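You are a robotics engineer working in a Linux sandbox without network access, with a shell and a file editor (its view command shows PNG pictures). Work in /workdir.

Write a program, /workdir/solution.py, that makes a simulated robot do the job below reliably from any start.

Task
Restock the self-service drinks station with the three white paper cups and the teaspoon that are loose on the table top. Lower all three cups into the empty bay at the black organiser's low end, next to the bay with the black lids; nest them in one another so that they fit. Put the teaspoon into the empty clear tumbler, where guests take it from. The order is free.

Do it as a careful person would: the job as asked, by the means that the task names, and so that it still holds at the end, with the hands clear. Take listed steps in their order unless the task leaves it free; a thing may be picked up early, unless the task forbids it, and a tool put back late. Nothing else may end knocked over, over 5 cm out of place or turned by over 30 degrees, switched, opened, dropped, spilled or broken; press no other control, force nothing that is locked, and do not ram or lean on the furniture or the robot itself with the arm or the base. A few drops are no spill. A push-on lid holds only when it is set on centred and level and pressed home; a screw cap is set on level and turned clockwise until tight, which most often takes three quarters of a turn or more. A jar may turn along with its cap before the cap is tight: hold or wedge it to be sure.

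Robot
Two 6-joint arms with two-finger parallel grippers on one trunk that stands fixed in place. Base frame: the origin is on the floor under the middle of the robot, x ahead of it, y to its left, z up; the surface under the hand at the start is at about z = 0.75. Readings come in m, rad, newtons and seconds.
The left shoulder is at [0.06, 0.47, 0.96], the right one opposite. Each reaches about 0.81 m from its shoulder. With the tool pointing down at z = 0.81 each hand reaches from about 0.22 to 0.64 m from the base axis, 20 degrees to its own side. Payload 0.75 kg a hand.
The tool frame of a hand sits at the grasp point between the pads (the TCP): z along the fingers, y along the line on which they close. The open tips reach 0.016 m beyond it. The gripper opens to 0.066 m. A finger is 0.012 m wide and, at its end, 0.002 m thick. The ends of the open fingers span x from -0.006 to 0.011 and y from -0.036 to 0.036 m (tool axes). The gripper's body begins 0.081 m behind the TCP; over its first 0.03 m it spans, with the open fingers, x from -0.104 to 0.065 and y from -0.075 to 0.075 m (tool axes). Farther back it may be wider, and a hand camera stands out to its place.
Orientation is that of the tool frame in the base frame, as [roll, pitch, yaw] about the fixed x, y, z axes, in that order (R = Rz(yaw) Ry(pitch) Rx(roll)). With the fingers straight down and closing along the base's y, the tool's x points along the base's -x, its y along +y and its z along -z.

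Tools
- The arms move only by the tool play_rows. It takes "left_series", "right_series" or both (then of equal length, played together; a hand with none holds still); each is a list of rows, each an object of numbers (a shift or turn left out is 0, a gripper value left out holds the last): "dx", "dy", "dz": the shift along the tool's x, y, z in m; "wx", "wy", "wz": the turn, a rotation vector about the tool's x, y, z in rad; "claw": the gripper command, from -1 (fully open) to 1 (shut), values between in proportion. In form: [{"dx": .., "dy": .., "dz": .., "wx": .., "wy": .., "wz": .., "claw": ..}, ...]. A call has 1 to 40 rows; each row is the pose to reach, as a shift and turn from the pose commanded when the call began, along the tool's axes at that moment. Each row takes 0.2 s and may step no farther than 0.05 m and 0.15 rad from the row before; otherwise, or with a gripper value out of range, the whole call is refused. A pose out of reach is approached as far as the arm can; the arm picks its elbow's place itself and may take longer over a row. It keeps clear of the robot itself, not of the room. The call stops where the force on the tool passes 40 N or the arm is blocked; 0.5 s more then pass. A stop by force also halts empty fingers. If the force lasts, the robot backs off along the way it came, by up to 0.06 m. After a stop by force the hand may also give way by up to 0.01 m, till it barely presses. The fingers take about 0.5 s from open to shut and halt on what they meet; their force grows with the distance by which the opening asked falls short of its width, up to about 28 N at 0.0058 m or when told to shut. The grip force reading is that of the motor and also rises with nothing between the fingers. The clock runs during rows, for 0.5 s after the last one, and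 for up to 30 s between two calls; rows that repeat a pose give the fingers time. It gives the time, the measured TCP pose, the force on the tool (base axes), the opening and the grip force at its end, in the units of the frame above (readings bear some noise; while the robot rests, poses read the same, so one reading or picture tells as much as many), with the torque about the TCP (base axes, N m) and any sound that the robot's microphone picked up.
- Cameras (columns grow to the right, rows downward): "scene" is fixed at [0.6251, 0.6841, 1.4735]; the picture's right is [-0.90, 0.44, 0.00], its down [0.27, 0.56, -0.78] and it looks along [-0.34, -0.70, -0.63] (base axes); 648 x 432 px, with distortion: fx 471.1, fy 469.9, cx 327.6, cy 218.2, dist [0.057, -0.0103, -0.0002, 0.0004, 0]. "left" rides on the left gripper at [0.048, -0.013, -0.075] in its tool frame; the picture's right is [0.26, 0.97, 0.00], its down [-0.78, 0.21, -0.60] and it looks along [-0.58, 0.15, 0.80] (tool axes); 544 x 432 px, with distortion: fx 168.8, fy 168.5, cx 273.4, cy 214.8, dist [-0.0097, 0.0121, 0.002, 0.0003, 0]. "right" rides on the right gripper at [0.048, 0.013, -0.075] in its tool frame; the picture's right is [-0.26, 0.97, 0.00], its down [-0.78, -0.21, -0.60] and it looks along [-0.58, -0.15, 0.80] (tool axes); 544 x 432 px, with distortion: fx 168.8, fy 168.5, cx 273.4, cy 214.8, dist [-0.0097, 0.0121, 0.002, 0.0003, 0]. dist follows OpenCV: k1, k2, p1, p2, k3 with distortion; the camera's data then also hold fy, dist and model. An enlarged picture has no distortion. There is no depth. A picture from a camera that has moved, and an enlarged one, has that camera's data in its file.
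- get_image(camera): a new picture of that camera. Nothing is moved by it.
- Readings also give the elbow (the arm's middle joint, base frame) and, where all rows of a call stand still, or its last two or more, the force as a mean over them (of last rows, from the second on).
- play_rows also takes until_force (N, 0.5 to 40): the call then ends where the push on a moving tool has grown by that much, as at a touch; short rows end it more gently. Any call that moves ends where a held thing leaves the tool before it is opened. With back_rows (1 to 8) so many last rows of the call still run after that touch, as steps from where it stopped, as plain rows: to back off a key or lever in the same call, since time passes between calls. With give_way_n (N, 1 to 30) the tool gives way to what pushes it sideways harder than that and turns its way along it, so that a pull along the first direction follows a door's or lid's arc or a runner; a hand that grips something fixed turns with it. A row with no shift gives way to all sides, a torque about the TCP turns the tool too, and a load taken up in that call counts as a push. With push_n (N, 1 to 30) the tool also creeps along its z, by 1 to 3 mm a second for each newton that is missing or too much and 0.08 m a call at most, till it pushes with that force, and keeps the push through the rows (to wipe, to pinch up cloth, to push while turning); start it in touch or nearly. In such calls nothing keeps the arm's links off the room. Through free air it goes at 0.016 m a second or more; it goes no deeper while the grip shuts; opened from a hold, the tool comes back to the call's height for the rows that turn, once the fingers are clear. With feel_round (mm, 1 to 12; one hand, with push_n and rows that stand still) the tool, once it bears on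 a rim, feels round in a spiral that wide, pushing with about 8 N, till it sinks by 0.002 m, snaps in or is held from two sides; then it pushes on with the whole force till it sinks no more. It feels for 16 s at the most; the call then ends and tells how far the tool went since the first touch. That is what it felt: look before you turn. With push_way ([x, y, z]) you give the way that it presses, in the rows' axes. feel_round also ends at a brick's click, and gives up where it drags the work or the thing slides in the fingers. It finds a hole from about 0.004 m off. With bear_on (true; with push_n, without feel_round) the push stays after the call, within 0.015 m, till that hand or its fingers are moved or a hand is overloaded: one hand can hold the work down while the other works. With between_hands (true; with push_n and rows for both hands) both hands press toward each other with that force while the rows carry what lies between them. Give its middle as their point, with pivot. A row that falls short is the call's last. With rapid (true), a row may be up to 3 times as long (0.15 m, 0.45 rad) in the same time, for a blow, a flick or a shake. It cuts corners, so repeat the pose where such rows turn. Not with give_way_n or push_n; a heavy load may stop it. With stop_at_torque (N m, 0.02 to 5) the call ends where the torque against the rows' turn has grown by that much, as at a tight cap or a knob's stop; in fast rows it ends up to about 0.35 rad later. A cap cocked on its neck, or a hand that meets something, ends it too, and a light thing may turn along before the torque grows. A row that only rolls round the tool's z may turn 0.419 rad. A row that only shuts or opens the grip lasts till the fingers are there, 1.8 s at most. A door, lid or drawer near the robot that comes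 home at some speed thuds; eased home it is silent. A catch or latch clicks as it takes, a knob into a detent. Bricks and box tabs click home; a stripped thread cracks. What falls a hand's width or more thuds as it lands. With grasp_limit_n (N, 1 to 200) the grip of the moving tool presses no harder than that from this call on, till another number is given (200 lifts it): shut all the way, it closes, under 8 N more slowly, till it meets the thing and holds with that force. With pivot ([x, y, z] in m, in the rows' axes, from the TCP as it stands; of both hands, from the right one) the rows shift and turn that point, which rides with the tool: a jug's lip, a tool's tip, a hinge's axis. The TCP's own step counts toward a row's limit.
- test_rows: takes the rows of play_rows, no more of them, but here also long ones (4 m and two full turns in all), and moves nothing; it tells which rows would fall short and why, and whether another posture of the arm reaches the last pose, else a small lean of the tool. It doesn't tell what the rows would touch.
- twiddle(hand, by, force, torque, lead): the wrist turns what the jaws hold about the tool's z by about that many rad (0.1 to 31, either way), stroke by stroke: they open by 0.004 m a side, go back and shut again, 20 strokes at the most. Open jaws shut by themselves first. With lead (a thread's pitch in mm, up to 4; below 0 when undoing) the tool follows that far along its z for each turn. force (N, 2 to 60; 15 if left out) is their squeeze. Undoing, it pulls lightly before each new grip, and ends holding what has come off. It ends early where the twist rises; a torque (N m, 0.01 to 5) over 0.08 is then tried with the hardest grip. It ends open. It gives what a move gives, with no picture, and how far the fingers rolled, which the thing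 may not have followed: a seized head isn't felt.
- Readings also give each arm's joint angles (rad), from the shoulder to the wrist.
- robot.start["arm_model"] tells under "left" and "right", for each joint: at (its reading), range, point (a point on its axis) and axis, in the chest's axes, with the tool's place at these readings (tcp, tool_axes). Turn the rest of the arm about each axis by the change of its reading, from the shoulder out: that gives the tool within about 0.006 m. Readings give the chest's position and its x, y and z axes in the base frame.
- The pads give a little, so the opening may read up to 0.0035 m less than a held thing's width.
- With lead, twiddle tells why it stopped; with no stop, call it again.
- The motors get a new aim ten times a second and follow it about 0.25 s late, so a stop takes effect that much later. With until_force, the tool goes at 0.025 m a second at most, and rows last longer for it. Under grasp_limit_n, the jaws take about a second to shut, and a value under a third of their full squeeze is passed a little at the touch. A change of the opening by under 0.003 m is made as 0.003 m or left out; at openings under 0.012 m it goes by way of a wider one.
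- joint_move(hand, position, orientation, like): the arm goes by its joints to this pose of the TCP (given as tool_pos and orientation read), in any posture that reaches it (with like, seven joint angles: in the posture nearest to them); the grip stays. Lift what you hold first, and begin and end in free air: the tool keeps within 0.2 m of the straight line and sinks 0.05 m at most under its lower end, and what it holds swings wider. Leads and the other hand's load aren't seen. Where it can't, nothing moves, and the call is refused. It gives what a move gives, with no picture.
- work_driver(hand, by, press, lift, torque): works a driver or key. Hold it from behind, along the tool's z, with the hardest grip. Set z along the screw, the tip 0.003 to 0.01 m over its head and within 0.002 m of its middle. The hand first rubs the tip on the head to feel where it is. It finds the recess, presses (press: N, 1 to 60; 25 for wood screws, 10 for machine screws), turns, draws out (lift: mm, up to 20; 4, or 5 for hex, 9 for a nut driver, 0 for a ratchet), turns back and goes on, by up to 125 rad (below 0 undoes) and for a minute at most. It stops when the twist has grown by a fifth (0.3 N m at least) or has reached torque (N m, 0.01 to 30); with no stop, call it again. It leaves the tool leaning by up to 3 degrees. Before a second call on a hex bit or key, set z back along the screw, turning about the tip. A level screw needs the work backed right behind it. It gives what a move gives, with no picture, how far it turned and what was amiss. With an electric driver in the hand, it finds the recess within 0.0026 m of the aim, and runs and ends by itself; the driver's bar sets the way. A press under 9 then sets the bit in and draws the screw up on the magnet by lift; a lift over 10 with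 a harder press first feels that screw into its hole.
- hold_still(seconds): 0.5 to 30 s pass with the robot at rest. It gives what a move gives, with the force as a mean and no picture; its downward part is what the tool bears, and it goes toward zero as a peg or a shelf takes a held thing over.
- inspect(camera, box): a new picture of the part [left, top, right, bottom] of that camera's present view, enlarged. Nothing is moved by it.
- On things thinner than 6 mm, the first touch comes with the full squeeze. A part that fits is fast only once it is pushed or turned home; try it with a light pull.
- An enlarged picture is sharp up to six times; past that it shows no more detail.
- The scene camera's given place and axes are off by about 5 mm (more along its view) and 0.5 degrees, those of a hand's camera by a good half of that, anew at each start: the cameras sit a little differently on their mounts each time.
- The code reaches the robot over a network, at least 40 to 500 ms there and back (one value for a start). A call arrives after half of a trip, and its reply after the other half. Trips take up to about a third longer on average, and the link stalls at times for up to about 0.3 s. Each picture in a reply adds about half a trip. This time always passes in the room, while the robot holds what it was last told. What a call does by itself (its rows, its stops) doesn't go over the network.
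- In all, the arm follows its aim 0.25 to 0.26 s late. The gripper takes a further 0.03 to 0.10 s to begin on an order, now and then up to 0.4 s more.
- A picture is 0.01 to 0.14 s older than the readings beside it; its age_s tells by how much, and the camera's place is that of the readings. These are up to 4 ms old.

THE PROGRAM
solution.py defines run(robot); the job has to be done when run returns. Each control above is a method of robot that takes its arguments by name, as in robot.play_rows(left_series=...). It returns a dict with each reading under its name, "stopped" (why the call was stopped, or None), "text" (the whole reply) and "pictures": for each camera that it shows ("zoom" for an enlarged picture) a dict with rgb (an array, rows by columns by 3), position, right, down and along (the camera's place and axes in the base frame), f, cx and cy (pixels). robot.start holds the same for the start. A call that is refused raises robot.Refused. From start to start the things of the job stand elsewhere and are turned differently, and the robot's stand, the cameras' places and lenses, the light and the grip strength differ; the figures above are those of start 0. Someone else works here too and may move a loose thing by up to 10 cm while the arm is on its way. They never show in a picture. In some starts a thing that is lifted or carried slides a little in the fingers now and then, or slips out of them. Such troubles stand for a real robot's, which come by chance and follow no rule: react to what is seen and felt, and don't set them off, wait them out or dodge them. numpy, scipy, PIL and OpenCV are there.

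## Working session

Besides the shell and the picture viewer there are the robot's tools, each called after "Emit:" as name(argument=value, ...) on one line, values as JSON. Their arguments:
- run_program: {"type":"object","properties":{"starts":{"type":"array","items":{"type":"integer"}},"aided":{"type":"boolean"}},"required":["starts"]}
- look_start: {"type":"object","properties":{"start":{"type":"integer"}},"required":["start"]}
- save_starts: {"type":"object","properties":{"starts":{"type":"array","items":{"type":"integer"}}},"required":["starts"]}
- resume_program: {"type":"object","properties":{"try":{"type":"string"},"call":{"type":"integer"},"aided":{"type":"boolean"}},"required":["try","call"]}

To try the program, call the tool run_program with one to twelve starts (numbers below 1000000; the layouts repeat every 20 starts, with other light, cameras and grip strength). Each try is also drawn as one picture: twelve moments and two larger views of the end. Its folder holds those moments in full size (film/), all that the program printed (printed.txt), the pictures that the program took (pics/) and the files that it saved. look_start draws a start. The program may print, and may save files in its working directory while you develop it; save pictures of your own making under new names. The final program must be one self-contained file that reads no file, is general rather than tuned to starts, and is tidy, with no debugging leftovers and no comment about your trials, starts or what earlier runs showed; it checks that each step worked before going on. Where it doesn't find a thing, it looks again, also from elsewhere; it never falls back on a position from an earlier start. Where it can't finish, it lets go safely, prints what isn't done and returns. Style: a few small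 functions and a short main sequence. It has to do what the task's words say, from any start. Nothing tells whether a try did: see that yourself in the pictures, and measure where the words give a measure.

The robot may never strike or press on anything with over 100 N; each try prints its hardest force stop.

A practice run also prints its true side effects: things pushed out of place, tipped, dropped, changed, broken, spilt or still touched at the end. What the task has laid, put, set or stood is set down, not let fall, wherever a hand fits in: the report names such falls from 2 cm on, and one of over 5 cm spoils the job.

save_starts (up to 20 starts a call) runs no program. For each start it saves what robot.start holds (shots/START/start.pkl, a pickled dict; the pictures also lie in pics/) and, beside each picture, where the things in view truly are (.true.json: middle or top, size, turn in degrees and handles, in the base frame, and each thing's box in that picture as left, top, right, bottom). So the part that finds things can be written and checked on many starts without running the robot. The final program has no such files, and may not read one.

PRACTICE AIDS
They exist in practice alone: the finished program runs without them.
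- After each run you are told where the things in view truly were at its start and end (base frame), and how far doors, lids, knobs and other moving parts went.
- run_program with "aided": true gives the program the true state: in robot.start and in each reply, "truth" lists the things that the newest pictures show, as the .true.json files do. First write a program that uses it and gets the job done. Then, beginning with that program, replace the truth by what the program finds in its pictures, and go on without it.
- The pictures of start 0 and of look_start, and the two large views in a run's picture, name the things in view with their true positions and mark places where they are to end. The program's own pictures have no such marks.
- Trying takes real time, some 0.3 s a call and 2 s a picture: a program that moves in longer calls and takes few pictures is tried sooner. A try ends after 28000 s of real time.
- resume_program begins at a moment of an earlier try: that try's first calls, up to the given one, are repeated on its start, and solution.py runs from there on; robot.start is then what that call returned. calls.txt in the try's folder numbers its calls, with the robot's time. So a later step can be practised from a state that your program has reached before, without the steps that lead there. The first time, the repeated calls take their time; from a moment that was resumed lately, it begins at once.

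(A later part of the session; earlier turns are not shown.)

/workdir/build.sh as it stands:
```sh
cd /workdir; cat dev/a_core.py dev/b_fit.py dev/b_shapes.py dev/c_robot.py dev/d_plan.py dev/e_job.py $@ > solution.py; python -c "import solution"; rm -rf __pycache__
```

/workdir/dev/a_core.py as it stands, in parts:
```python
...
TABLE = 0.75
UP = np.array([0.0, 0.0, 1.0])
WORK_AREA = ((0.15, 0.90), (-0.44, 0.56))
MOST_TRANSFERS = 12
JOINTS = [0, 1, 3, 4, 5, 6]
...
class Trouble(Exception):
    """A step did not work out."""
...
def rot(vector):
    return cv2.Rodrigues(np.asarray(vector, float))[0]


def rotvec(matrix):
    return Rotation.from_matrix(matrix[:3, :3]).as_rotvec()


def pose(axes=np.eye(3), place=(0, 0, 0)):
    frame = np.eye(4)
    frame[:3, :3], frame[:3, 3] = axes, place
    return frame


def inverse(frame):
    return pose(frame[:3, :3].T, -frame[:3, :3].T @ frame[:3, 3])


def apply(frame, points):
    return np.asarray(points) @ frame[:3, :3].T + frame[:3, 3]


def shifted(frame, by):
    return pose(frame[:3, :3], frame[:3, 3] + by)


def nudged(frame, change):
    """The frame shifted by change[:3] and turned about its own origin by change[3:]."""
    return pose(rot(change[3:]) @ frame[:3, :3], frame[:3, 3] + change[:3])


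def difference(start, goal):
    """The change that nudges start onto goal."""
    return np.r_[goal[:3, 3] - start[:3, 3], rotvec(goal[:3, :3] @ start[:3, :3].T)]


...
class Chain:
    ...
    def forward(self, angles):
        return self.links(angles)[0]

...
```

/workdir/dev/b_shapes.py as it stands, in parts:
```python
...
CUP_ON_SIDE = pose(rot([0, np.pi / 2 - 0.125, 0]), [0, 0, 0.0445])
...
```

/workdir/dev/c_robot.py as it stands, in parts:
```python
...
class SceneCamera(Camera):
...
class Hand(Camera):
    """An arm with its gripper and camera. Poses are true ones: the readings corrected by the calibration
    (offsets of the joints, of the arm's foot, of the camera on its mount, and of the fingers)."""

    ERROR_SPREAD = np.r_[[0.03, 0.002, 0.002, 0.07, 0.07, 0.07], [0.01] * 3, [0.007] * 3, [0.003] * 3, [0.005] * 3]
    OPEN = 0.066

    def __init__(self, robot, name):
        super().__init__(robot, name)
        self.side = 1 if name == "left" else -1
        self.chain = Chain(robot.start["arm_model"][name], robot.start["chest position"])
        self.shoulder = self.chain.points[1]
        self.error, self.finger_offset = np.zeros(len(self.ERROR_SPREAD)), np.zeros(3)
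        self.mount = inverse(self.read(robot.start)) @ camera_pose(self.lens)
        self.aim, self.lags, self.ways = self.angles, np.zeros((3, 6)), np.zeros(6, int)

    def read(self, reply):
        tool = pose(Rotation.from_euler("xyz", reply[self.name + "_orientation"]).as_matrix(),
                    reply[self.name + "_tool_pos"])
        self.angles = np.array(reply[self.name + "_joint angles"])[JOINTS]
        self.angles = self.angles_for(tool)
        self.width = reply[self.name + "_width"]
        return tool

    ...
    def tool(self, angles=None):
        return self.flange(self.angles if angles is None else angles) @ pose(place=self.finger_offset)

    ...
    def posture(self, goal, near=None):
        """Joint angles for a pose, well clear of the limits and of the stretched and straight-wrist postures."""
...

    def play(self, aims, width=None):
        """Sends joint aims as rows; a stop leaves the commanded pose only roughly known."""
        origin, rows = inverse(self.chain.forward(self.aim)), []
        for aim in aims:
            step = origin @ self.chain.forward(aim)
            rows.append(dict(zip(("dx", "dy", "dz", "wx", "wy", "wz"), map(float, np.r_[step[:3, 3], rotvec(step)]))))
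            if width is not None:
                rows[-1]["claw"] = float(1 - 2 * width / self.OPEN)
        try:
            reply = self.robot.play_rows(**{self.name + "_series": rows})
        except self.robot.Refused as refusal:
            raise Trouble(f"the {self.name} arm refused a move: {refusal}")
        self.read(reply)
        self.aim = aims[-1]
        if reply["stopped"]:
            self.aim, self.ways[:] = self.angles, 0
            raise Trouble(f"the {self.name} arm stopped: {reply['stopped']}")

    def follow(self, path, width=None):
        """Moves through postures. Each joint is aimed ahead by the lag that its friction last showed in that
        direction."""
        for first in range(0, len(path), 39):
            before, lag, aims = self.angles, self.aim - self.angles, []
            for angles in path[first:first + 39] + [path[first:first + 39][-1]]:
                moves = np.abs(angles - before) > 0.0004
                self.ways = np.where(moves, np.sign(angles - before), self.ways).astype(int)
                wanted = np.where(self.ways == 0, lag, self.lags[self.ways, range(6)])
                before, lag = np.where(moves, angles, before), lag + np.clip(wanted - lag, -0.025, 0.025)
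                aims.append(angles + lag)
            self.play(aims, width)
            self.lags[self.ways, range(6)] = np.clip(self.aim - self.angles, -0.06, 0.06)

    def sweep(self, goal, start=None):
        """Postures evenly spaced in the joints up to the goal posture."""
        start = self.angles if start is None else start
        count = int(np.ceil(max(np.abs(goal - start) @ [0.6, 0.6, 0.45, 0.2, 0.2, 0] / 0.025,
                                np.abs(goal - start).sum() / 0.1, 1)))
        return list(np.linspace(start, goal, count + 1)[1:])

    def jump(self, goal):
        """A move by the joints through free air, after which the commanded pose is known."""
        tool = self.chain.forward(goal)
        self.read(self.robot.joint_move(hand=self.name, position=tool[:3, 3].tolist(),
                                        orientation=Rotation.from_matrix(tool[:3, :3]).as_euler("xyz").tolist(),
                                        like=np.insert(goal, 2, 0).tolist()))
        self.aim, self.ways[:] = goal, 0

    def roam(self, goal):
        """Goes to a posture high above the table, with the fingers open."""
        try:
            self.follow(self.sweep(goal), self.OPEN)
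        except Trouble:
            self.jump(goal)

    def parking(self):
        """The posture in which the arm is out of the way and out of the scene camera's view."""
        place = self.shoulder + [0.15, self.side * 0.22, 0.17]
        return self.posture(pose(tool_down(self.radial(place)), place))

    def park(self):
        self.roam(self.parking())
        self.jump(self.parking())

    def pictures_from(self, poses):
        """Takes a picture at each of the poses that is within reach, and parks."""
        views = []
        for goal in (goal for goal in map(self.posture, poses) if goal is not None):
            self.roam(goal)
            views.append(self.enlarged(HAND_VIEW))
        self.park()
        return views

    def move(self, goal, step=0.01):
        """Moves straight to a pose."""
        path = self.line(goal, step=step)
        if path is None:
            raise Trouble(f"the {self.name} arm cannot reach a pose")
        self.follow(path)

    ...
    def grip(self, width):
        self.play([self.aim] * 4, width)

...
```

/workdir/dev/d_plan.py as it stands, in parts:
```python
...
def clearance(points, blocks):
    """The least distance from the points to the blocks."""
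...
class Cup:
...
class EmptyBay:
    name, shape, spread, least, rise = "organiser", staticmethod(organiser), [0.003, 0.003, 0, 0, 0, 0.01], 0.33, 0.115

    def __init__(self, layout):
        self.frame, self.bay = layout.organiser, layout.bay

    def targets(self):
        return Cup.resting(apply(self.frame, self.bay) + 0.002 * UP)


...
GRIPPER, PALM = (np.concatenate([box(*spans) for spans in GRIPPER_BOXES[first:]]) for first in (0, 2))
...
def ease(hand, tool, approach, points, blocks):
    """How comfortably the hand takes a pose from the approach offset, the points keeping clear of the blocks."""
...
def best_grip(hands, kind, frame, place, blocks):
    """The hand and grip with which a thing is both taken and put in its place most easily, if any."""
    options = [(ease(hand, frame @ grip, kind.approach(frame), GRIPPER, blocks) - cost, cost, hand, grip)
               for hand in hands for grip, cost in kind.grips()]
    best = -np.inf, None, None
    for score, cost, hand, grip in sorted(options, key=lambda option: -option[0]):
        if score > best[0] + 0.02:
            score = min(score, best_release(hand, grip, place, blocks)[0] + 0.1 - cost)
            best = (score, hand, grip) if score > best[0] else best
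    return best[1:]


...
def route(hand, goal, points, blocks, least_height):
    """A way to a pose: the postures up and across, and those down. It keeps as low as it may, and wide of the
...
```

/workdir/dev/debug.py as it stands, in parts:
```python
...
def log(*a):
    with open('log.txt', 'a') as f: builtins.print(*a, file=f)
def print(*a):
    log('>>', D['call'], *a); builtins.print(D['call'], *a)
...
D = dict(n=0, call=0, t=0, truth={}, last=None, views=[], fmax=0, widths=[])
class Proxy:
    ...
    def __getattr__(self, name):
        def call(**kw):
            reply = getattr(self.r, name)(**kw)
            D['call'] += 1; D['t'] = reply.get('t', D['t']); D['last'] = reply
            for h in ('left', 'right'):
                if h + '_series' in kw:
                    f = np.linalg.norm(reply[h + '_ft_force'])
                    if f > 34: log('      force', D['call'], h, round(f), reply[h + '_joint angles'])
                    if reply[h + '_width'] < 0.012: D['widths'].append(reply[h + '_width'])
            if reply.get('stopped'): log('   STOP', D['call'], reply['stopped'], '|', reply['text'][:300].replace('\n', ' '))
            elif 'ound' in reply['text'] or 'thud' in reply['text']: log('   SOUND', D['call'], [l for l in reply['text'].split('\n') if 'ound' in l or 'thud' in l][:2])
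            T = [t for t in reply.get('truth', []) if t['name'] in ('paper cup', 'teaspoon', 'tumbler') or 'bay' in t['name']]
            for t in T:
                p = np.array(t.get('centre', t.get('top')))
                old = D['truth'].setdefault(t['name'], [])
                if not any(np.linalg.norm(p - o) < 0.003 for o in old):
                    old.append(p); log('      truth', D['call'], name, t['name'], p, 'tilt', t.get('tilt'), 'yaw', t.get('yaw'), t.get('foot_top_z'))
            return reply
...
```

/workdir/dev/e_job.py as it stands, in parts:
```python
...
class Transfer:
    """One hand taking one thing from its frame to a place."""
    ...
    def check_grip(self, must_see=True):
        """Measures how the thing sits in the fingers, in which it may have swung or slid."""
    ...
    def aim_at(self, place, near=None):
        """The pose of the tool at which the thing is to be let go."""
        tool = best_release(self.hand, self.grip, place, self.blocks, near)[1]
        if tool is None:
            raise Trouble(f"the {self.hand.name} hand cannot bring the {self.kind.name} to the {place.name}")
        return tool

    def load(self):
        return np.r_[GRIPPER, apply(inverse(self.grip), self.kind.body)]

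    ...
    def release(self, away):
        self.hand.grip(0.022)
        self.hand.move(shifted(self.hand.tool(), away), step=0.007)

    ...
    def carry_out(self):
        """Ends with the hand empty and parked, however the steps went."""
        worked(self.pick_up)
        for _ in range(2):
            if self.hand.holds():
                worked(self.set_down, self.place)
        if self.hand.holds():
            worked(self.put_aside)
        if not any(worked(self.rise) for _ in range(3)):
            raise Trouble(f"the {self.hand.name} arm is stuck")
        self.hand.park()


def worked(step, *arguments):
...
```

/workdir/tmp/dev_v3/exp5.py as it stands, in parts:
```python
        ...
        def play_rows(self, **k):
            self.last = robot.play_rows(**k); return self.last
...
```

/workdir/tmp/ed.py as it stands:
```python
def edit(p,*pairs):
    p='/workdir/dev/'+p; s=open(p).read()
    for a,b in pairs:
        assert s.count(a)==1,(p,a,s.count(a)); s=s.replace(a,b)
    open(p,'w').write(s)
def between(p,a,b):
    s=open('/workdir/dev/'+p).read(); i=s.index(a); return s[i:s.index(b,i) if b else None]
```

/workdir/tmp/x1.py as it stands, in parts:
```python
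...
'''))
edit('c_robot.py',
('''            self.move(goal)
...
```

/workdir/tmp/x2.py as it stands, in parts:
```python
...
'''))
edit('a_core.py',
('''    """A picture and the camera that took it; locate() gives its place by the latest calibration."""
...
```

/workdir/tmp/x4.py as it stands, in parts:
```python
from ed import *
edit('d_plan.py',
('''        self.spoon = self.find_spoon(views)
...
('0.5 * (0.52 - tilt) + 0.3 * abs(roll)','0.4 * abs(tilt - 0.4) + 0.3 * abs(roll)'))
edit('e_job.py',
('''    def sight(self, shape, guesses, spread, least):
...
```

Emit:
run_program(starts=[34], aided=true)

```text
start 34: the program ran to its end; ended at 12 s after 21 calls; force stops 0; side effects: none; picture: runs/015_start34/film.png
truly, at the start (base frame, m): paper cup middle [0.407, 0.131, 0.815], turned -15.0 degrees; front left organiser bay top [0.596, 0.163, 0.753], turned -90.0 degrees; paper cup middle [0.341, 0.307, 0.815], turned -55.0 degrees; paper cup middle [0.275, 0.157, 0.815], turned 8.0 degrees; teaspoon middle [0.232, 0.023, 0.757], turned -70.0 degrees; tumbler middle [0.55, -0.223, 0.796], turned 33.0 degrees; cup lid middle [0.596, 0.037, 0.791], turned 120.0 degrees; cup lid middle [0.596, 0.037, 0.785], turned 30.0 degrees; cup lid middle [0.596, 0.037, 0.779], turned -60.0 degrees; cup lid middle [0.313, 0.481, 0.779], turned -115.0 degrees
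truly, at the end (base frame, m): paper cup middle [0.407, 0.131, 0.815], turned -15.0 degrees; front left organiser bay top [0.596, 0.163, 0.753], turned -90.0 degrees; paper cup middle [0.341, 0.307, 0.815], turned -55.0 degrees; paper cup middle [0.275, 0.157, 0.815], turned 8.0 degrees; teaspoon middle [0.232, 0.023, 0.757], turned -70.0 degrees; tumbler middle [0.55, -0.223, 0.796], turned 33.0 degrees; sponge middle [0.285, -0.82, 0.766]; cup lid middle [0.313, 0.481, 0.779], turned -115.0 degrees; cup lid middle [0.313, 0.481, 0.773], turned 178.0 degrees; cup lid middle [0.313, 0.481, 0.767], turned 110.0 degrees; plastic bag middle [0.38, 0.497, 0.773]; cup lid middle [0.44, 0.509, 0.785], turned -48.0 degrees; cup lid middle [0.44, 0.509, 0.779], turned -115.0 degrees
2 Traceback (most recent call last):
  File "solution.py", line 1290, in run
    try: _run(Proxy(robot))
         ~~~~^^^^^^^^^^^^^^
  File "solution.py", line 1309, in _run
    path = h.sweep(h.posture(shifted(g, 0.15 * UP)))[::-8][::-1] + [q]
           ~~~~~~~^^^^^^^^^^^^^^^^^^^^^^^^^^^^^^^^^^
  File "solution.py", line 642, in sweep
    count = int(np.ceil(max(np.abs(goal - start) @ [0.6, 0.6, 0.45, 0.2, 0.2, 0] / 0.025,
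                                   ~~~~~^~~~~~~
TypeError: unsupported operand type(s) for -: 'NoneType' and 'float'
```

```bash
cd /workdir; grep -v truth runs/015_start34/log.txt | cut -c1-2400
```

```text
ONE [0, 0, 0] 2.21 {'stopped': None, 'text': 'right hand would fall short: row 1 (row 1: joint 6 at its end (1 is at the shoulder); short by 0.439 m and 1.606 rad; no clear posture reaches the last pose from here; it does with the tool turned by [0.052, 0.524, 0.035] rad about the base axes)', 'right hand would fall short': 'row 1 (row 1: joint 6 at its end (1 is at the shoulder); short by 0.439 m and 1.606 rad; no clear posture reaches the last pose from here; it does with the tool turned by [0.052, 0.524, 0.035] rad about the base axes)', 'pictures': {}}
PATH [0, 0, 0] 13 1.09 right hand would fall short: row 12, 13 (row 12: joint 6 at its end (1 is at the shoulder); short by 0.041 m and 2.147 rad; no clear posture reaches the last pose from here; it does with the tool turned by [0.052, 0.524, 0.035] rad about the base axes)
ONE [0.005, 0, 0] 0.74 {'stopped': None, 'text': 'right hand would fall short: row 1 (row 1: joint 6 at its end (1 is at the shoulder); short by 0.438 m and 1.606 rad; no clear posture reaches the last pose from here; it does with the tool turned by [0.035, 0.262, 0.017] rad about the base axes)', 'right hand would fall short': 'row 1 (row 1: joint 6 at its end (1 is at the shoulder); short by 0.438 m and 1.606 rad; no clear posture reaches the last pose from here; it does with the tool turned by [0.035, 0.262, 0.017] rad about the base axes)', 'pictures': {}}
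PATH [0.005, 0, 0] 13 0.9 right hand would fall short: row 12, 13 (row 12: joint 6 at its end (1 is at the shoulder); short by 0.041 m and 2.147 rad; no clear posture reaches the last pose from here; it does with the tool turned by [0.035, 0.262, 0.017] rad about the base axes)
ONE [0.01, 0, 0] 0.6 {'stopped': None, 'text': 'right hand would fall short: row 1 (row 1: joint 6 at its end (1 is at the shoulder); short by 0.437 m and 1.606 rad; no clear posture reaches the last pose from here; it does with the tool turned by [0.035, 0.262, 0.017] rad about the base axes)', 'right hand would fall short': 'row 1 (row 1: joint 6 at its end (1 is at the shoulder); short by 0.437 m and 1.606 rad; no clear posture reaches the last pose from here; it does with the tool turned by [0.035, 0.262, 0.017] rad about the base axes)', 'pictures': {}}
PATH [0.01, 0, 0] 13 0.87 right hand would fall short: row 12, 13 (row 12: joint 6 at its end (1 is at the shoulder); short by 0.041 m and 2.147 rad; no clear posture reaches the last pose from here; it does with the tool turned by [0.035, 0.262, 0.017] rad about the base axes)
ONE [0, -0.005, 0] 0.66 {'stopped': None, 'text': 'right hand would fall short: row 1 (row 1: joint 6 at its end (1 is at the shoulder); short by 0.436 m and 1.606 rad; no clear posture reaches the last pose from here; it does with the tool turned by [0.052, 0.524, 0.035] rad about the base axes)', 'right hand would fall short': 'row 1 (row 1: joint 6 at its end (1 is at the shoulder); short by 0.436 m and 1.606 rad; no clear posture reaches the last pose from here; it does with the tool turned by [0.052, 0.524, 0.035] rad about the base axes)', 'pictures': {}}
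PATH [0, -0.005, 0] 12 1.01 right hand would fall short: row 11, 12 (row 11: joint 6 at its end (1 is at the shoulder); short by 0.041 m and 2.147 rad; no clear posture reaches the last pose from here; it does with the tool turned by [0.052, 0.524, 0.035] rad about the base axes)
ONE [0, -0.01, 0] 0.68 {'stopped': None, 'text': 'right hand would fall short: row 1 (row 1: joint 6 at its end (1 is at the shoulder); short by 0.432 m and 1.606 rad; no clear posture reaches the last pose from here; it does with the tool turned by [0.052, 0.524, 0.035] rad about the base axes)', 'right hand would fall short': 'row 1 (row 1: joint 6 at its end (1 is at the shoulder); short by 0.432 m and 1.606 rad; no clear posture reaches the last pose from here; it does with the tool turned by [0.052, 0.524, 0.035] rad about the base axes)', 'pictures': {}}
PATH [0, -0.01, 0] 12 1.05 right hand would fall short: row 11, 12 (row 11: joint 6 at its end (1 is at the shoulder); short by 0.041 m and 2.147 rad; no clear posture reaches the last pose from here; it does with the tool turned by [0.052, 0.524, 0.035] rad about the base axes)
ONE [0, -0.02, 0] 0.72 {'stopped': None, 'text': 'right hand would fall short: row 1 (row 1: joint 6 at its end (1 is at the shoulder); short by 0.425 m and 1.588 rad; no clear posture reaches the last pose from here; it does with the tool turned by [0.052, 0.524, 0.035] rad about the base axes)', 'right hand would fall short': 'row 1 (row 1: joint 6 at its end (1 is at the shoulder); short by 0.425 m and 1.588 rad; no clear posture reaches the last pose from here; it does with the tool turned by [0.052, 0.524, 0.035] rad about the base axes)', 'pictures': {}}
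PATH [0, -0.02, 0] 12 0.91 right hand would fall short: row 11, 12 (row 11: joint 6 at its end (1 is at the shoulder); short by 0.041 m and 2.147 rad; no clear posture reaches the last pose from here; it does with the tool turned by [0.052, 0.524, 0.035] rad about the base axes)
ONE [0, 0, 0.02] 0.64 {'stopped': None, 'text': 'right hand would fall short: row 1 (row 1: joint 6 at its end (1 is at the shoulder); short by 0.435 m and 1.606 rad; no clear posture reaches the last pose from here; it does with the tool turned by [0.052, 0.524, 0.035] rad about the base axes)', 'right hand would fall short': 'row 1 (row 1: joint 6 at its end (1 is at the shoulder); short by 0.435 m and 1.606 rad; no clear posture reaches the last pose from here; it does with the tool turned by [0.052, 0.524, 0.035] rad about the base axes)', 'pictures': {}}
PATH [0, 0, 0.02] 13 1.01 right hand would fall short: row 12, 13 (row 12: joint 6 at its end (1 is at the shoulder); short by 0.041 m and 2.147 rad; no clear posture reaches the last pose from here; it does with the tool turned by [0.052, 0.524, 0.035] rad about the base axes)
ONE [0, 0, 0.04] 0.66 {'stopped': None, 'text': 'right hand would fall short: row 1 (row 1: joint 6 at its end (1 is at the shoulder); short by 0.431 m and 1.606 rad; no clear posture reaches the last pose from here; it does with the tool turned by [0.035, 0.262, 0.017] rad about the base axes)', 'right hand would fall short': 'row 1 (row 1: joint 6 at its end (1 is at the shoulder); short by 0.431 m and 1.606 rad; no clear posture reaches the last pose from here; it does with the tool turned by [0.035, 0.262, 0.017] rad about the base axes)', 'pictures': {}}
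PATH [0, 0, 0.04] 13 1.0 right hand would fall short: row 12, 13 (row 12: joint 6 at its end (1 is at the shoulder); short by 0.04 m and 2.147 rad; no clear posture reaches the last pose from here; it does with the tool turned by [0.035, 0.262, 0.017] rad about the base axes)
ONE [0, 0, 0.08] 0.71 {'stopped': None, 'text': 'right hand would fall short: row 1 (row 1: joint 6 at its end (1 is at the shoulder); short by 0.422 m and 1.606 rad; another posture of the arm reaches the last pose)', 'right hand would fall short': 'row 1 (row 1: joint 6 at its end (1 is at the shoulder); short by 0.422 m and 1.606 rad; another posture of the arm reaches the last pose)', 'pictures': {}}
PATH [0, 0, 0.08] 13 2.27 right hand would fall short: row 12, 13 (row 12: joint 6 at its end (1 is at the shoulder); short by 0.039 m and 2.147 rad; another posture of the arm reaches the last pose)
ONE [0, 0, 0.15] 0.63 {'stopped': None, 'text': 'right hand would fall short: row 1 (row 1: joint 6 at its end (1 is at the shoulder); short by 0.411 m and 1.606 rad; another posture of the arm reaches the last pose)', 'right hand would fall short': 'row 1 (row 1: joint 6 at its end (1 is at the shoulder); short by 0.411 m and 1.606 rad; another posture of the arm reaches the last pose)', 'pictures': {}}
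>> 2 Traceback (most recent call last):
  File "solution.py", line 1290, in run
    try: _run(Proxy(robot))
         ~~~~^^^^^^^^^^^^^^
  File "solution.py", line 1309, in _run
    path = h.sweep(h.posture(shifted(g, 0.15 * UP)))[::-8][::-1] + [q]
           ~~~~~~~^^^^^^^^^^^^^^^^^^^^^^^^^^^^^^^^^^
  File "solution.py", line 642, in sweep
    count = int(np.ceil(max(np.abs(goal - start) @ [0.6, 0.6, 0.45, 0.2, 0.2, 0] / 0.025,
                                   ~~~~~^~~~~~~
TypeError: unsupported operand type(s) for -: 'NoneType' and 'float'
```

```bash
cd /workdir; grep -l -i "refus" runs/*/log.txt runs/*/printed.txt; cat > dev/exp8.py <<'EOF'


def _run(robot):
    scene, hands = SceneCamera(robot), [Hand(robot, "left"), Hand(robot, "right")]
    cal = pickle.load(open('/workdir/runs/012_start34/cal.pk', 'rb'))
    for h, (e, f) in zip(hands, cal[1:]): h.error, h.finger_offset = e, f
    for h in hands: h.jump(h.parking())
    h = hands[1]
    def rows(aims, claw):
        origin = inverse(h.chain.forward(h.aim))
        return [dict(zip(("dx", "dy", "dz", "wx", "wy", "wz", "claw"), map(float, np.r_[s[:3, 3], rotvec(s), claw]))) for s in (origin @ h.chain.forward(a) for a in aims)]
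    goal0 = h.tool(np.array([1.256, 0.839, 1.241, 0.028, 1.002, -0.988]))
    goal = nudged(goal0, np.r_[0, 0.003, 0, 0, 0, 0.025])
    blocks = [(pose(place=[0, 0, 0.834]), [0.168, 1], 0)]
    def scan(tag, claws):
        for d in ([0, 0, 0], [0.005, 0, 0], [0.01, 0, 0], [0.02, 0, 0], [0.03, 0, 0], [0, -0.01, 0], [0, -0.03, 0], [0, 0, 0.02], [0, 0, 0.04], [0, 0, 0.06]):
            for claw in claws:
                q = h.posture(shifted(goal, d))
                r = robot.r.test_rows(right_series=rows([q], claw))
                log(tag, d, claw, r['text'][-130:])
    scan('PARKED', (-1, 0.4))
    for leg in route(h, shifted(goal0, 0.03 * UP), GRIPPER, blocks, TABLE + 0.155): h.follow(leg, 0.02)
    scan('HOVER', (-1, 0.4))
    h.move(goal, step=0.004)
    log({k: v for k, v in D['last'].items() if k not in ('pictures', 'truth')})
    h.move(goal, step=0.004)
    log({k: v for k, v in D['last'].items() if k not in ('pictures', 'truth')})
EOF
sh build.sh dev/debug.py dev/exp8.py
```

```text
runs/014_start34/log.txt
runs/002_start0/printed.txt
runs/014_start34/printed.txt
```

Emit:
run_program(starts=[34], aided=true)

```text
start 34: the program ran to its end; ended at 48 s after 48 calls; force stops 0; side effects: none; picture: runs/016_start34/film.png
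truly, at the start (base frame, m): paper cup middle [0.407, 0.131, 0.815], turned -15.0 degrees; front left organiser bay top [0.596, 0.163, 0.753], turned -90.0 degrees; paper cup middle [0.341, 0.307, 0.815], turned -55.0 degrees; paper cup middle [0.275, 0.157, 0.815], turned 8.0 degrees; teaspoon middle [0.232, 0.023, 0.757], turned -70.0 degrees; tumbler middle [0.55, -0.223, 0.796], turned 33.0 degrees; cup lid middle [0.596, 0.037, 0.791], turned 120.0 degrees; cup lid middle [0.596, 0.037, 0.785], turned 30.0 degrees; cup lid middle [0.596, 0.037, 0.779], turned -60.0 degrees; cup lid middle [0.313, 0.481, 0.779], turned -115.0 degrees
truly, at the end (base frame, m): paper cup middle [0.407, 0.131, 0.815], turned -15.0 degrees; front left organiser bay top [0.596, 0.163, 0.753], turned -90.0 degrees; paper cup middle [0.341, 0.307, 0.815], turned -55.0 degrees; paper cup middle [0.275, 0.157, 0.815], turned 8.0 degrees; teaspoon middle [0.234, 0.024, 0.757], turned -70.0 degrees; tumbler middle [0.55, -0.223, 0.796], turned 33.0 degrees; cup lid middle [0.596, 0.037, 0.785], turned 30.0 degrees; cup lid middle [0.596, 0.037, 0.779], turned -60.0 degrees; cup lid middle [0.596, 0.037, 0.791], turned 120.0 degrees; cup lid middle [0.313, 0.481, 0.779], turned -115.0 degrees; cup lid middle [0.313, 0.481, 0.773], turned 178.0 degrees; cup lid middle [0.313, 0.481, 0.767], turned 110.0 degrees; plastic bag middle [0.38, 0.497, 0.773]; cup lid middle [0.44, 0.509, 0.785], turned -48.0 degrees; cup lid middle [0.44, 0.509, 0.779], turned -115.0 degrees
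```

```bash
cd /workdir; grep -v truth runs/016_start34/log.txt | cut -c1-2400
```

```text
PARKED [0, 0, 0] -1 ; no clear posture reaches the last pose from here; it does with the tool turned by [0.052, 0.524, 0.035] rad about the base axes)
PARKED [0, 0, 0] 0.4 ; no clear posture reaches the last pose from here; it does with the tool turned by [0.052, 0.524, 0.035] rad about the base axes)
PARKED [0.005, 0, 0] -1 ; no clear posture reaches the last pose from here; it does with the tool turned by [0.035, 0.262, 0.017] rad about the base axes)
PARKED [0.005, 0, 0] 0.4 ; no clear posture reaches the last pose from here; it does with the tool turned by [0.035, 0.262, 0.017] rad about the base axes)
PARKED [0.01, 0, 0] -1 ; no clear posture reaches the last pose from here; it does with the tool turned by [0.035, 0.262, 0.017] rad about the base axes)
PARKED [0.01, 0, 0] 0.4 ; no clear posture reaches the last pose from here; it does with the tool turned by [0.035, 0.262, 0.017] rad about the base axes)
PARKED [0.02, 0, 0] -1 ow 1: joint 6 at its end (1 is at the shoulder); short by 0.436 m and 1.588 rad; another posture of the arm reaches the last pose)
PARKED [0.02, 0, 0] 0.4 ow 1: joint 6 at its end (1 is at the shoulder); short by 0.436 m and 1.588 rad; another posture of the arm reaches the last pose)
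PARKED [0.03, 0, 0] -1 ow 1: joint 6 at its end (1 is at the shoulder); short by 0.435 m and 1.588 rad; another posture of the arm reaches the last pose)
PARKED [0.03, 0, 0] 0.4 ow 1: joint 6 at its end (1 is at the shoulder); short by 0.435 m and 1.588 rad; another posture of the arm reaches the last pose)
PARKED [0, -0.01, 0] -1 ; no clear posture reaches the last pose from here; it does with the tool turned by [0.052, 0.524, 0.035] rad about the base axes)
PARKED [0, -0.01, 0] 0.4 ; no clear posture reaches the last pose from here; it does with the tool turned by [0.052, 0.524, 0.035] rad about the base axes)
PARKED [0, -0.03, 0] -1 ; no clear posture reaches the last pose from here; it does with the tool turned by [0.052, 0.524, 0.035] rad about the base axes)
PARKED [0, -0.03, 0] 0.4 ; no clear posture reaches the last pose from here; it does with the tool turned by [0.052, 0.524, 0.035] rad about the base axes)
PARKED [0, 0, 0.02] -1 ; no clear posture reaches the last pose from here; it does with the tool turned by [0.052, 0.524, 0.035] rad about the base axes)
PARKED [0, 0, 0.02] 0.4 ; no clear posture reaches the last pose from here; it does with the tool turned by [0.052, 0.524, 0.035] rad about the base axes)
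PARKED [0, 0, 0.04] -1 ; no clear posture reaches the last pose from here; it does with the tool turned by [0.035, 0.262, 0.017] rad about the base axes)
PARKED [0, 0, 0.04] 0.4 ; no clear posture reaches the last pose from here; it does with the tool turned by [0.035, 0.262, 0.017] rad about the base axes)
PARKED [0, 0, 0.06] -1 ow 1: joint 6 at its end (1 is at the shoulder); short by 0.426 m and 1.606 rad; another posture of the arm reaches the last pose)
PARKED [0, 0, 0.06] 0.4 ow 1: joint 6 at its end (1 is at the shoulder); short by 0.426 m and 1.606 rad; another posture of the arm reaches the last pose)
HOVER [0, 0, 0] -1 ; no clear posture reaches the last pose from here; it does with the tool turned by [0.035, 0.262, 0.017] rad about the base axes)
HOVER [0, 0, 0] 0.4 ; no clear posture reaches the last pose from here; it does with the tool turned by [0.035, 0.262, 0.017] rad about the base axes)
HOVER [0.005, 0, 0] -1 every row is in reach
HOVER [0.005, 0, 0] 0.4 every row is in reach
HOVER [0.01, 0, 0] -1 every row is in reach
HOVER [0.01, 0, 0] 0.4 every row is in reach
HOVER [0.02, 0, 0] -1 every row is in reach
HOVER [0.02, 0, 0] 0.4 every row is in reach
HOVER [0.03, 0, 0] -1 every row is in reach
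HOVER [0.03, 0, 0] 0.4 every row is in reach
HOVER [0, -0.01, 0] -1  no clear posture reaches the last pose from here; it does with the tool turned by [-0.157, 0.209, 0.017] rad about the base axes)
HOVER [0, -0.01, 0] 0.4  no clear posture reaches the last pose from here; it does with the tool turned by [-0.157, 0.209, 0.017] rad about the base axes)
HOVER [0, -0.03, 0] -1 d; no clear posture reaches the last pose from here; it does with the tool turned by [-0.262, 0.035, 0.0] rad about the base axes)
HOVER [0, -0.03, 0] 0.4 d; no clear posture reaches the last pose from here; it does with the tool turned by [-0.262, 0.035, 0.0] rad about the base axes)
HOVER [0, 0, 0.02] -1 every row is in reach
HOVER [0, 0, 0.02] 0.4 every row is in reach
HOVER [0, 0, 0.04] -1 every row is in reach
HOVER [0, 0, 0.04] 0.4 every row is in reach
HOVER [0, 0, 0.06] -1 every row is in reach
HOVER [0, 0, 0.06] 0.4 every row is in reach
{'stopped': None, 'text': "t: 47.1\nleft_tool_pos: [0.2106, 0.6954, 1.1232]\nleft_orientation: [3.119, -0.004, -2.138]\nleft_ft_force: [0.4, 2.5, 0.7]\nleft_torque: [-0.01, 0.01, 0.02]\nleft_width: 0.0659\nleft_grasp_force: 0.1\nleft_joint angles: [-0.965, -0.269, 0.0, 1.646, -0.023, 1.772, 0.033]\nleft_elbow: [0.047, 0.452, 1.265]\nright_tool_pos: [0.2222, 0.0455, 0.7709]\nright_orientation: [-3.107, 0.052, -0.894]\nright_ft_force: [-6.7, -20.2, 5.0]\nright_torque: [-0.27, 0.14, -0.07]\nright_width: 0.02\nright_grasp_force: 0.1\nright_joint angles: [1.257, 0.852, 0.0, 1.215, 0.028, 1.018, -1.004]\nright_elbow: [0.1421, -0.218, 1.113]\nright joints allow a turn about the tool's z of: [1.047, -1.92]\nchest position: [0.0001, -0.0, 0.9601]\nchest axes: [[1.0, 0.0, 0.0], [0.0, 1.0, 0.0], [0.0, 0.0, 1.0]]", 't': 47.1, 'left_tool_pos': [0.2106, 0.6954, 1.1232], 'left_orientation':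 [3.119, -0.004, -2.138], 'left_ft_force': [0.4, 2.5, 0.7], 'left_torque': [-0.01, 0.01, 0.02], 'left_width': 0.0659, 'left_grasp_force': 0.1, 'left_joint angles': [-0.965, -0.269, 0.0, 1.646, -0.023, 1.772, 0.033], 'left_elbow': [0.047, 0.452, 1.265], 'right_tool_pos': [0.2222, 0.0455, 0.7709], 'right_orientation': [-3.107, 0.052, -0.894], 'right_ft_force': [-6.7, -20.2, 5.0], 'right_torque': [-0.27, 0.14, -0.07], 'right_width': 0.02, 'right_grasp_force': 0.1, 'right_joint angles': [1.257, 0.852, 0.0, 1.215, 0.028, 1.018, -1.004], 'right_elbow': [0.1421, -0.218, 1.113], "right joints allow a turn about the tool's z of": [1.047, -1.92], 'chest position': [0.0001, -0.0, 0.9601], 'chest axes': [[1.0, 0.0, 0.0], [0.0, 1.0, 0.0], [0.0, 0.0, 1.0]]}
{'stopped': None, 'text': "t: 48.2\nleft_tool_pos: [0.2106, 0.6954, 1.1233]\nleft_orientation: [3.119, -0.004, -2.138]\nleft_ft_force: [1.9, 2.0, 0.1]\nleft_torque: [-0.01, -0.01, 0.01]\nleft_width: 0.0659\nleft_grasp_force: 0.0\nleft_joint angles: [-0.965, -0.269, 0.0, 1.646, -0.023, 1.772, 0.033]\nleft_elbow: [0.047, 0.452, 1.265]\nright_tool_pos: [0.2223, 0.0463, 0.771]\nright_orientation: [-3.103, 0.054, -0.892]\nright_ft_force: [-4.5, -12.7, 4.8]\nright_torque: [-0.32, 0.14, -0.07]\nright_width: 0.02\nright_grasp_force: 0.1\nright_joint angles: [1.257, 0.852, 0.0, 1.213, 0.028, 1.016, -1.005]\nright_elbow: [0.1421, -0.218, 1.113]\nright hand out of reach, approached as far as the arm can: row 1 (row 1: the arm would meet the robot's body; short by 0.007 m and 0.017 rad)\nright joints allow a turn about the tool's z of: [1.047, -1.92]\nchest position: [0.0001, -0.0, 0.9601]\nchest axes: [[1.0, 0.0, 0.0], [0.0, 1.0, 0.0], [0.0, 0.0, 1.0]]", 't': 48.2, 'left_tool_pos': [0.2106, 0.6954, 1.1233], 'left_orientation': [3.119, -0.004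, -2.138], 'left_ft_force': [1.9, 2.0, 0.1], 'left_torque': [-0.01, -0.01, 0.01], 'left_width': 0.0659, 'left_grasp_force': 0.0, 'left_joint angles': [-0.965, -0.269, 0.0, 1.646, -0.023, 1.772, 0.033], 'left_elbow': [0.047, 0.452, 1.265], 'right_tool_pos': [0.2223, 0.0463, 0.771], 'right_orientation': [-3.103, 0.054, -0.892], 'right_ft_force': [-4.5, -12.7, 4.8], 'right_torque': [-0.32, 0.14, -0.07], 'right_width': 0.02, 'right_grasp_force': 0.1, 'right_joint angles': [1.257, 0.852, 0.0, 1.213, 0.028, 1.016, -1.005], 'right_elbow': [0.1421, -0.218, 1.113], 'right hand out of reach, approached as far as the arm can': "row 1 (row 1: the arm would meet the robot's body; short by 0.007 m and 0.017 rad)", "right joints allow a turn about the tool's z of": [1.047, -1.92], 'chest position': [0.0001, -0.0, 0.9601], 'chest axes': [[1.0, 0.0, 0.0], [0.0, 1.0, 0.0], [0.0, 0.0, 1.0]]}
```

```bash
cd /workdir; for d in runs/012_*; do echo $d $(grep ' organiser ' $d/log.txt | grep -v truth | sed 's/.*organiser//') $(grep -m1 'bay' $d/log.txt | sed 's/.*bay//' | cut -c1-22) $(grep survey -c $d/log.txt) $(grep '^\[' $d/log.txt | tail -1 | sed 's/.*stack//' | cut -c1-48); done; cat tmp/p4.py
```

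```text
runs/012_start20 left q [ 0.895 0.435 1.649 -0.52 0.741 0.923] tool z [ 0.435 -0.023 -0.9 ] at [-0.008 -0.041 -0.014] cpu 2 d [ 0 1 0 0 0 -1] at [0.537 0.108 0.75 ] score [0.77] w 0.0014 [0.596 0.163 0.753] t 0 [0.592 0.161 0.915] bay [0.592 0.163 0.753] tum
runs/012_start21 left q [ 0.844 0.409 1.687 -0.433 0.782 0.816] tool z [ 0.435 -0.023 -0.9 ] at [-0.008 -0.041 -0.014] cpu 2 left q [ 0.832 0.286 1.886 -0.519 0.818 1.128] tool z [ 0.426 0.09 -0.9 ] at [ 0.003 -0.042 -0.014] cpu 2 d [ 0 0 0 0 0 -1] at [0.541 0.158 0.75 ] score [0.94] w 0.0018 [0.596 0.213 0.753] t 0 [0.597 0.212 0.916] bay [0.596 0.214 0.753] tum
runs/012_start22 left q [ 0.912 0.268 1.923 -0.6 0.763 1.216] tool z [ 0.426 0.09 -0.9 ] at [ 0.003 -0.042 -0.014] cpu 2 d [-1 -3 0 0 0 11] at [0.537 0.155 0.75 ] score [0.79] w 0.002 [0.596 0.213 0.753] t 0 [0.592 0.21 0.917] bay [0.591 0.213 0.753] tum
runs/012_start24 left q [ 0.536 0.356 1.772 0.606 0.737 -1.311] tool z [ 0.09 -0.426 -0.9 ] at [-0.042 -0.003 -0.014] cpu 2 d [ 0 -2 0 0 0 7] at [0.54 0.109 0.75 ] score [0.73] w 0.0021 [0.596 0.163 0.753] t 0 [0.594 0.164 0.914] bay [0.595 0.166 0.753] tum
runs/012_start26 left q [ 0.784 0.34 1.802 -0.448 0.704 0.866] tool z [ 0.435 -0.023 -0.9 ] at [-0.008 -0.041 -0.014] cpu 2 d [0 0 0 0 0 4] at [0.542 0.16 0.75 ] score [0.74] w 0.0013 [0.596 0.213 0.753] t 0 [0.596 0.214 0.914] bay [0.596 0.215 0.753] tum
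runs/012_start27 left q [ 0.79 0.39 1.719 -0.414 0.717 0.792] tool z [ 0.435 -0.023 -0.9 ] at [-0.008 -0.041 -0.014] cpu 2 d [ 0 1 0 0 0 -2] at [0.54 0.157 0.75 ] score [0.62] w 0.0018 [0.596 0.213 0.753] t 0 [0.594 0.211 0.916] bay [0.595 0.212 0.753] tum
runs/012_start28 left q [ 0.765 0.409 1.692 -0.432 0.734 0.813] tool z [ 0.435 -0.023 -0.9 ] at [-0.008 -0.041 -0.014] cpu 2 d [-7 -1 0 0 0 12] at [0.535 0.159 0.75 ] score [0.64] w 0.001 [0.596 0.213 0.753] t 0 [0.588 0.217 0.919] bay [0.596 0.215 0.753] tum
runs/012_start32 left q [ 0.91 0.635 1.303 -0.507 1.148 1.367] tool z [ 0.388 0.197 -0.9 ] at [ 0.014 -0.04 -0.014] cpu 3 d [0 1 0 0 0 5] at [0.537 0.102 0.75 ] score [0.88] w 0.0007 [0.596 0.163 0.753] t 0 [0.595 0.159 0.916] bay [0.593 0.157 0.753] tum
runs/012_start34 left q [ 0.992 0.629 1.305 -0.496 1.181 1.431] tool z [ 0.388 0.197 -0.9 ] at [ 0.014 -0.04 -0.014] cpu 3 d [ 0 1 0 0 0 -2] at [0.536 0.107 0.75 ] score [0.95] w 0.0008 [0.596 0.163 0.753] t 0 [0.592 0.165 0.917] bay [0.591 0.162 0.753] tum
runs/012_start35 left q [ 0.768 0.397 1.704 -0.356 0.766 0.802] tool z [ 0.435 -0.023 -0.9 ] at [-0.008 -0.041 -0.014] cpu 2 d [-1 0 0 0 0 4] at [0.541 0.159 0.75 ] score [0.52] w 0.0019 [0.596 0.213 0.753] t 0 [0.597 0.217 0.914] bay [0.596 0.215 0.753] tum
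runs/012_start38 left q [ 0.963 0.542 1.451 -0.453 0.986 1.19 ] tool z [ 0.426 0.09 -0.9 ] at [ 0.003 -0.042 -0.014] cpu 3 d [0 0 0 0 0 7] at [0.536 0.114 0.75 ] score [0.92] w 0.0013 [0.596 0.163 0.753] t 0 [0.591 0.17 0.916] bay [0.591 0.17 0.753] tum
runs/012_start39 left q [ 0.536 0.476 1.573 0.444 1.241 -2.264] tool z [-0.324 -0.291 -0.9 ] at [-0.023 0.035 -0.014] cpu 3 d [0 0 0 0 0 1] at [0.543 0.1 0.75 ] score [0.97] w 0.0019 [0.596 0.163 0.753] t 0 [0.598 0.157 0.913] bay [0.598 0.156 0.753] tum
from p2 import *
rng=np.random.default_rng(int(sys.argv[1])); out=[]
for i in range(400):
    s=int(rng.integers(20)); L=layout(s); L.cups=[]; L.stack=pose(place=L.floor+.161*UP); B=L.blocks()
    u=rng.random(); p=L.spoon[:3,3]*(1-u)+L.tumbler[:3,3]*u+rng.normal(0,.05,3); p[2]=TABLE
    f=pose(rot(UP*rng.uniform(0,6.3)),p); K=Spoon
    if clearance(apply(f,K.body),B)<0 or p[0]<.19: continue
    ok=any(ease(h,f@g,K.approach(f),GRIPPER,B)>-9 for g,c in sorted(K.grips(),key=lambda e:e[1]) for h in H)
    gp=apply(f,[-.01,0,0])
    out.append(ok)
    if not ok: print(s,gp[:2],'yaw %.1f'%np.arctan2(f[1,0],f[0,0]),'tumbler %.3f'%apart(gp,L.tumbler[:3,3]),'org %.3f'%clearance(gp[None],B[1:4]),flush=True)
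print(len(out),np.mean(out))
```

```bash
cd /workdir; cp -r dev tmp/dev_v4; cd tmp; python - <<'EOF'
from ed import *
edit('a_core.py',('MOST_TRANSFERS = 12','MOST_TRANSFERS = 16'))
edit('c_robot.py',
(between('c_robot.py','    def play(self, aims','    def follow('),
'''    def rows(self, aims, width=None):
        """Joint aims as the rows of a call."""
        origin, rows = inverse(self.chain.forward(self.aim)), []
        for aim in aims:
            step = origin @ self.chain.forward(aim)
            rows.append(dict(zip(("dx", "dy", "dz", "wx", "wy", "wz"), map(float, np.r_[step[:3, 3], rotvec(step)]))))
            if width is not None:
                rows[-1]["claw"] = float(1 - 2 * width / self.OPEN)
        return {self.name + "_series": rows}

    def doubt(self, tool):
        """A cost for a pose at which this hand has failed before, or which is nearly on the robot's own body."""
        misses = sum(np.linalg.norm(difference(miss, tool) * [10, 10, 10, 1, 1, 1]) < 0.12 for miss in self.misses)
        aim = self.posture(shifted(tool, [-0.008, 0, -0.002]))
        barred = aim is None or "no clear posture" in self.robot.test_rows(**self.rows([aim]))["text"]
        return 0.2 * misses + 0.6 * barred

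    def play(self, aims, width=None):
        """Sends joint aims; a stop, or a row that falls short, leaves the commanded pose only roughly known."""
        try:
            reply = self.robot.play_rows(**self.rows(aims, width))
        except self.robot.Refused as refusal:
            raise Trouble(f"the {self.name} arm refused a move: {refusal}")
        self.read(reply)
        self.aim = aims[-1]
        if reply["stopped"] or "out of reach" in reply["text"]:
            self.aim, self.ways[:] = self.angles, 0
            raise Trouble(f"the {self.name} arm stopped: {reply['stopped'] or 'out of reach'}")

'''),
('''        for first in range(0, len(path), 39):
            before, lag, aims = self.angles, self.aim - self.angles, []
            for angles in path[first:first + 39] + [path[first:first + 39][-1]]:
''','''        for stretch in (path[first:first + 30] for first in range(0, len(path), 30)):
            before, lag, aims = self.angles, self.aim - self.angles, []
            for angles in stretch + stretch[-1:]:
'''),
('''    def roam(self, goal):
        """Goes to a posture high above the table, with the fingers open."""
        try:
            self.follow(self.sweep(goal), self.OPEN)
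''','''    def roam(self, goal, width):
        """Goes to a posture high above the table."""
        try:
            self.follow(self.sweep(goal), width)
'''),
('self.roam(self.parking())','self.roam(self.parking(), self.AJAR)'),
('            self.roam(goal)\n','            self.roam(goal, self.OPEN)\n'),
('    OPEN = 0.066\n','    OPEN, AJAR = 0.066, 0.022\n'),
('self.aim, self.lags, self.ways = self.angles, np.zeros((3, 6)), np.zeros(6, int)','self.aim, self.lags, self.ways, self.misses = self.angles, np.zeros((3, 6)), np.zeros(6, int), []'),
)
edit('d_plan.py',
('[0.003, 0.003, 0, 0, 0, 0.01], 0.33','[0.001, 0.001, 0, 0, 0, 0.004], 0.33'),
('''+ 0.1 - cost)
''','''+ 0.1 - cost)
            score -= hand.doubt(frame @ grip) if score > best[0] else 0
'''))
edit('e_job.py',
('self.hand.grip(0.022)','self.hand.grip(Hand.AJAR)'),
('''        worked(self.pick_up)
''','''        if not worked(self.pick_up):
            self.hand.misses.append(self.frame @ self.grip)
'''))
edit('debug.py',("if h + '_series' in kw:","if h + '_series' in kw and name == 'play_rows':"),
("            if reply.get('stopped'): log(","            if name == 'play_rows' and 'out of reach' in reply['text']: log('   SHORT', D['call'], [l for l in reply['text'].split('\\n') if 'out of reach' in l])\n            if name == 'test_rows' and 'no clear' in reply['text']: log('   barred', D['call'])\n            if reply.get('stopped'): log("))
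EOF
cat > /workdir/dev/exp9.py <<'EOF'


_set_down = Transfer.set_down
def _mode(self):
    return D.setdefault('mode', MODES.get(tuple(np.round(self.hand.robot.start['left_tool_pos'], 4)), None))
MODES = {}
def _set_down2(self, place):
    mode = D['mode']; h = self.hand; rng = np.random.default_rng(D['call'])
    if mode == 'lay' and self.kind is Cup and not D.get('fired') and (place.name == 'stack' or D['which'] == 0):
        for _ in range(4000):
            p = np.array([rng.uniform(.28, .48), rng.uniform(-.2, .35), TABLE + 0.02])
            f = pose(rot(UP * rng.uniform(0, 6.3)), p) @ CUP_ON_SIDE @ pose(rot([0, -0.3, 0])) @ pose(rot(UP * rng.uniform(0, 6.3))); f[2, 3] += 0.035
            goal = f @ self.grip
            if clearance(apply(f, Cup.body) - 0.2 * UP, self.blocks) > 0.04 and ease(h, goal, 0.03 * UP, GRIPPER, self.blocks) > 0: break
        else: log('no lay pose'); return _set_down(self, place)
        D['fired'] = True; log('LAY', f[:3, 3], f[:3, 2])
        h.follow(sum(route(h, goal, self.load(), self.blocks, TABLE + 0.06), []))
        h.grip(0.03); h.move(shifted(h.tool(), 0.04 * f[:3, 2])); return
    if mode == 'drop' and self.kind is Cup and not D.get('fired') and (place.name == 'stack' or D['which'] == 0):
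        D['fired'] = True
        up, down = route(h, shifted(self.aim_at(place), place.rise * UP), self.load(), self.blocks, TABLE + 0.06)
        n = int(len(up) * 0.55); log('DROP', h.tool(up[n])[:3, 3])
        h.follow(up[:n]); h.follow(up[n:n + 5], 0.03); h.grip(0); h.follow(up[n + 5:] + down)
        self.check_grip(); return
    if mode == 'moved' and place.name in ('stack', 'tumbler') and place.name not in D.setdefault('faked', []):
        D['faked'].append(place.name); log('FAKE', place.name)
        place.frame = shifted(place.frame, [-0.04, 0.04, 0])
    _set_down(self, place)
Transfer.set_down = _set_down2
_run9 = _run
def _run(robot):
    D['mode'], D['which'] = PLAN[int(__import__('os').getcwd().split('start')[-1])] if 'start' in __import__('os').getcwd() else pick(robot)
    log('MODE', D['mode'], D['which']); _run9(robot)
def pick(robot):
    import glob
    n = int(round(abs(robot.start['right_tool_pos'][0]) * 1e4)) % 7
    return [('lay', 0), ('lay', 1), ('drop', 1), ('moved', 0), ('lay', 1), ('drop', 0), ('lay', 0)][n]
PLAN = {}
EOF
cd /workdir; python - <<'EOF'
import pickle
for s in range(20):
    st=pickle.load(open(f'shots/{s}/start.pkl','rb')); print(s, st['right_tool_pos'], int(round(abs(st['right_tool_pos'][0])*1e4))%7)
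EOF
grep -n "roam" dev/*.py | grep -v exp
```

```text
0 [0.2832, -0.0635, 1.0702] 4
1 [0.3959, -0.471, 1.0367] 4
2 [0.2899, -0.0149, 1.0689] 1
3 [0.289, -0.023, 1.0698] 6
4 [0.2814, -0.0693, 1.0707] 0
5 [0.2862, -0.0456, 1.0695] 6
6 [0.2868, -0.0437, 1.0705] 5
7 [0.3958, -0.4691, 1.0366] 3
8 [0.3961, -0.471, 1.0365] 6
9 [0.2813, -0.0696, 1.0706] 6
10 [0.2863, -0.048, 1.0696] 0
11 [0.2881, -0.035, 1.0693] 4
12 [0.3962, -0.4695, 1.0364] 0
13 [0.29, -0.0158, 1.0695] 2
14 [0.2832, -0.0619, 1.0703] 4
15 [0.29, -0.0053, 1.0695] 2
16 [0.2835, -0.0624, 1.0702] 0
17 [0.2896, -0.0202, 1.0692] 5
18 [0.2878, -0.0343, 1.0704] 1
19 [0.2888, -0.0274, 1.07] 4
dev/c_robot.py:189:    def roam(self, goal, width):
dev/c_robot.py:202:        self.roam(self.parking(), self.AJAR)
dev/c_robot.py:209:            self.roam(goal, self.OPEN)
```

```bash
cd /workdir; python - <<'EOF'
s=open('dev/exp9.py').read()
s=s[:s.index('_run9 = _run')]+'''_run9 = _run
PLAN = {(0.2814, -0.0693): ('lay', 0), (0.2899, -0.0149): ('lay', 1), (0.29, -0.0158): ('drop', 1), (0.2868, -0.0437): ('drop', 0),
        (0.3958, -0.4691): ('moved', 0), (0.3962, -0.4695): ('lay', 1), (0.2878, -0.0343): ('drop', 1), (0.2896, -0.0202): ('moved', 0)}
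def _run(robot):
    D['mode'], D['which'] = PLAN.get(tuple(robot.start['right_tool_pos'][:2]), (None, 0))
    log('MODE', D['mode'], D['which']); _run9(robot)
'''
s=s.replace('''def _mode(self):
    return D.setdefault('mode', MODES.get(tuple(np.round(self.hand.robot.start['left_tool_pos'], 4)), None))
MODES = {}
''','')
open('dev/exp9.py','w').write(s)
EOF
sh build.sh dev/debug.py dev/exp9.py
```

```text
(no output)
```

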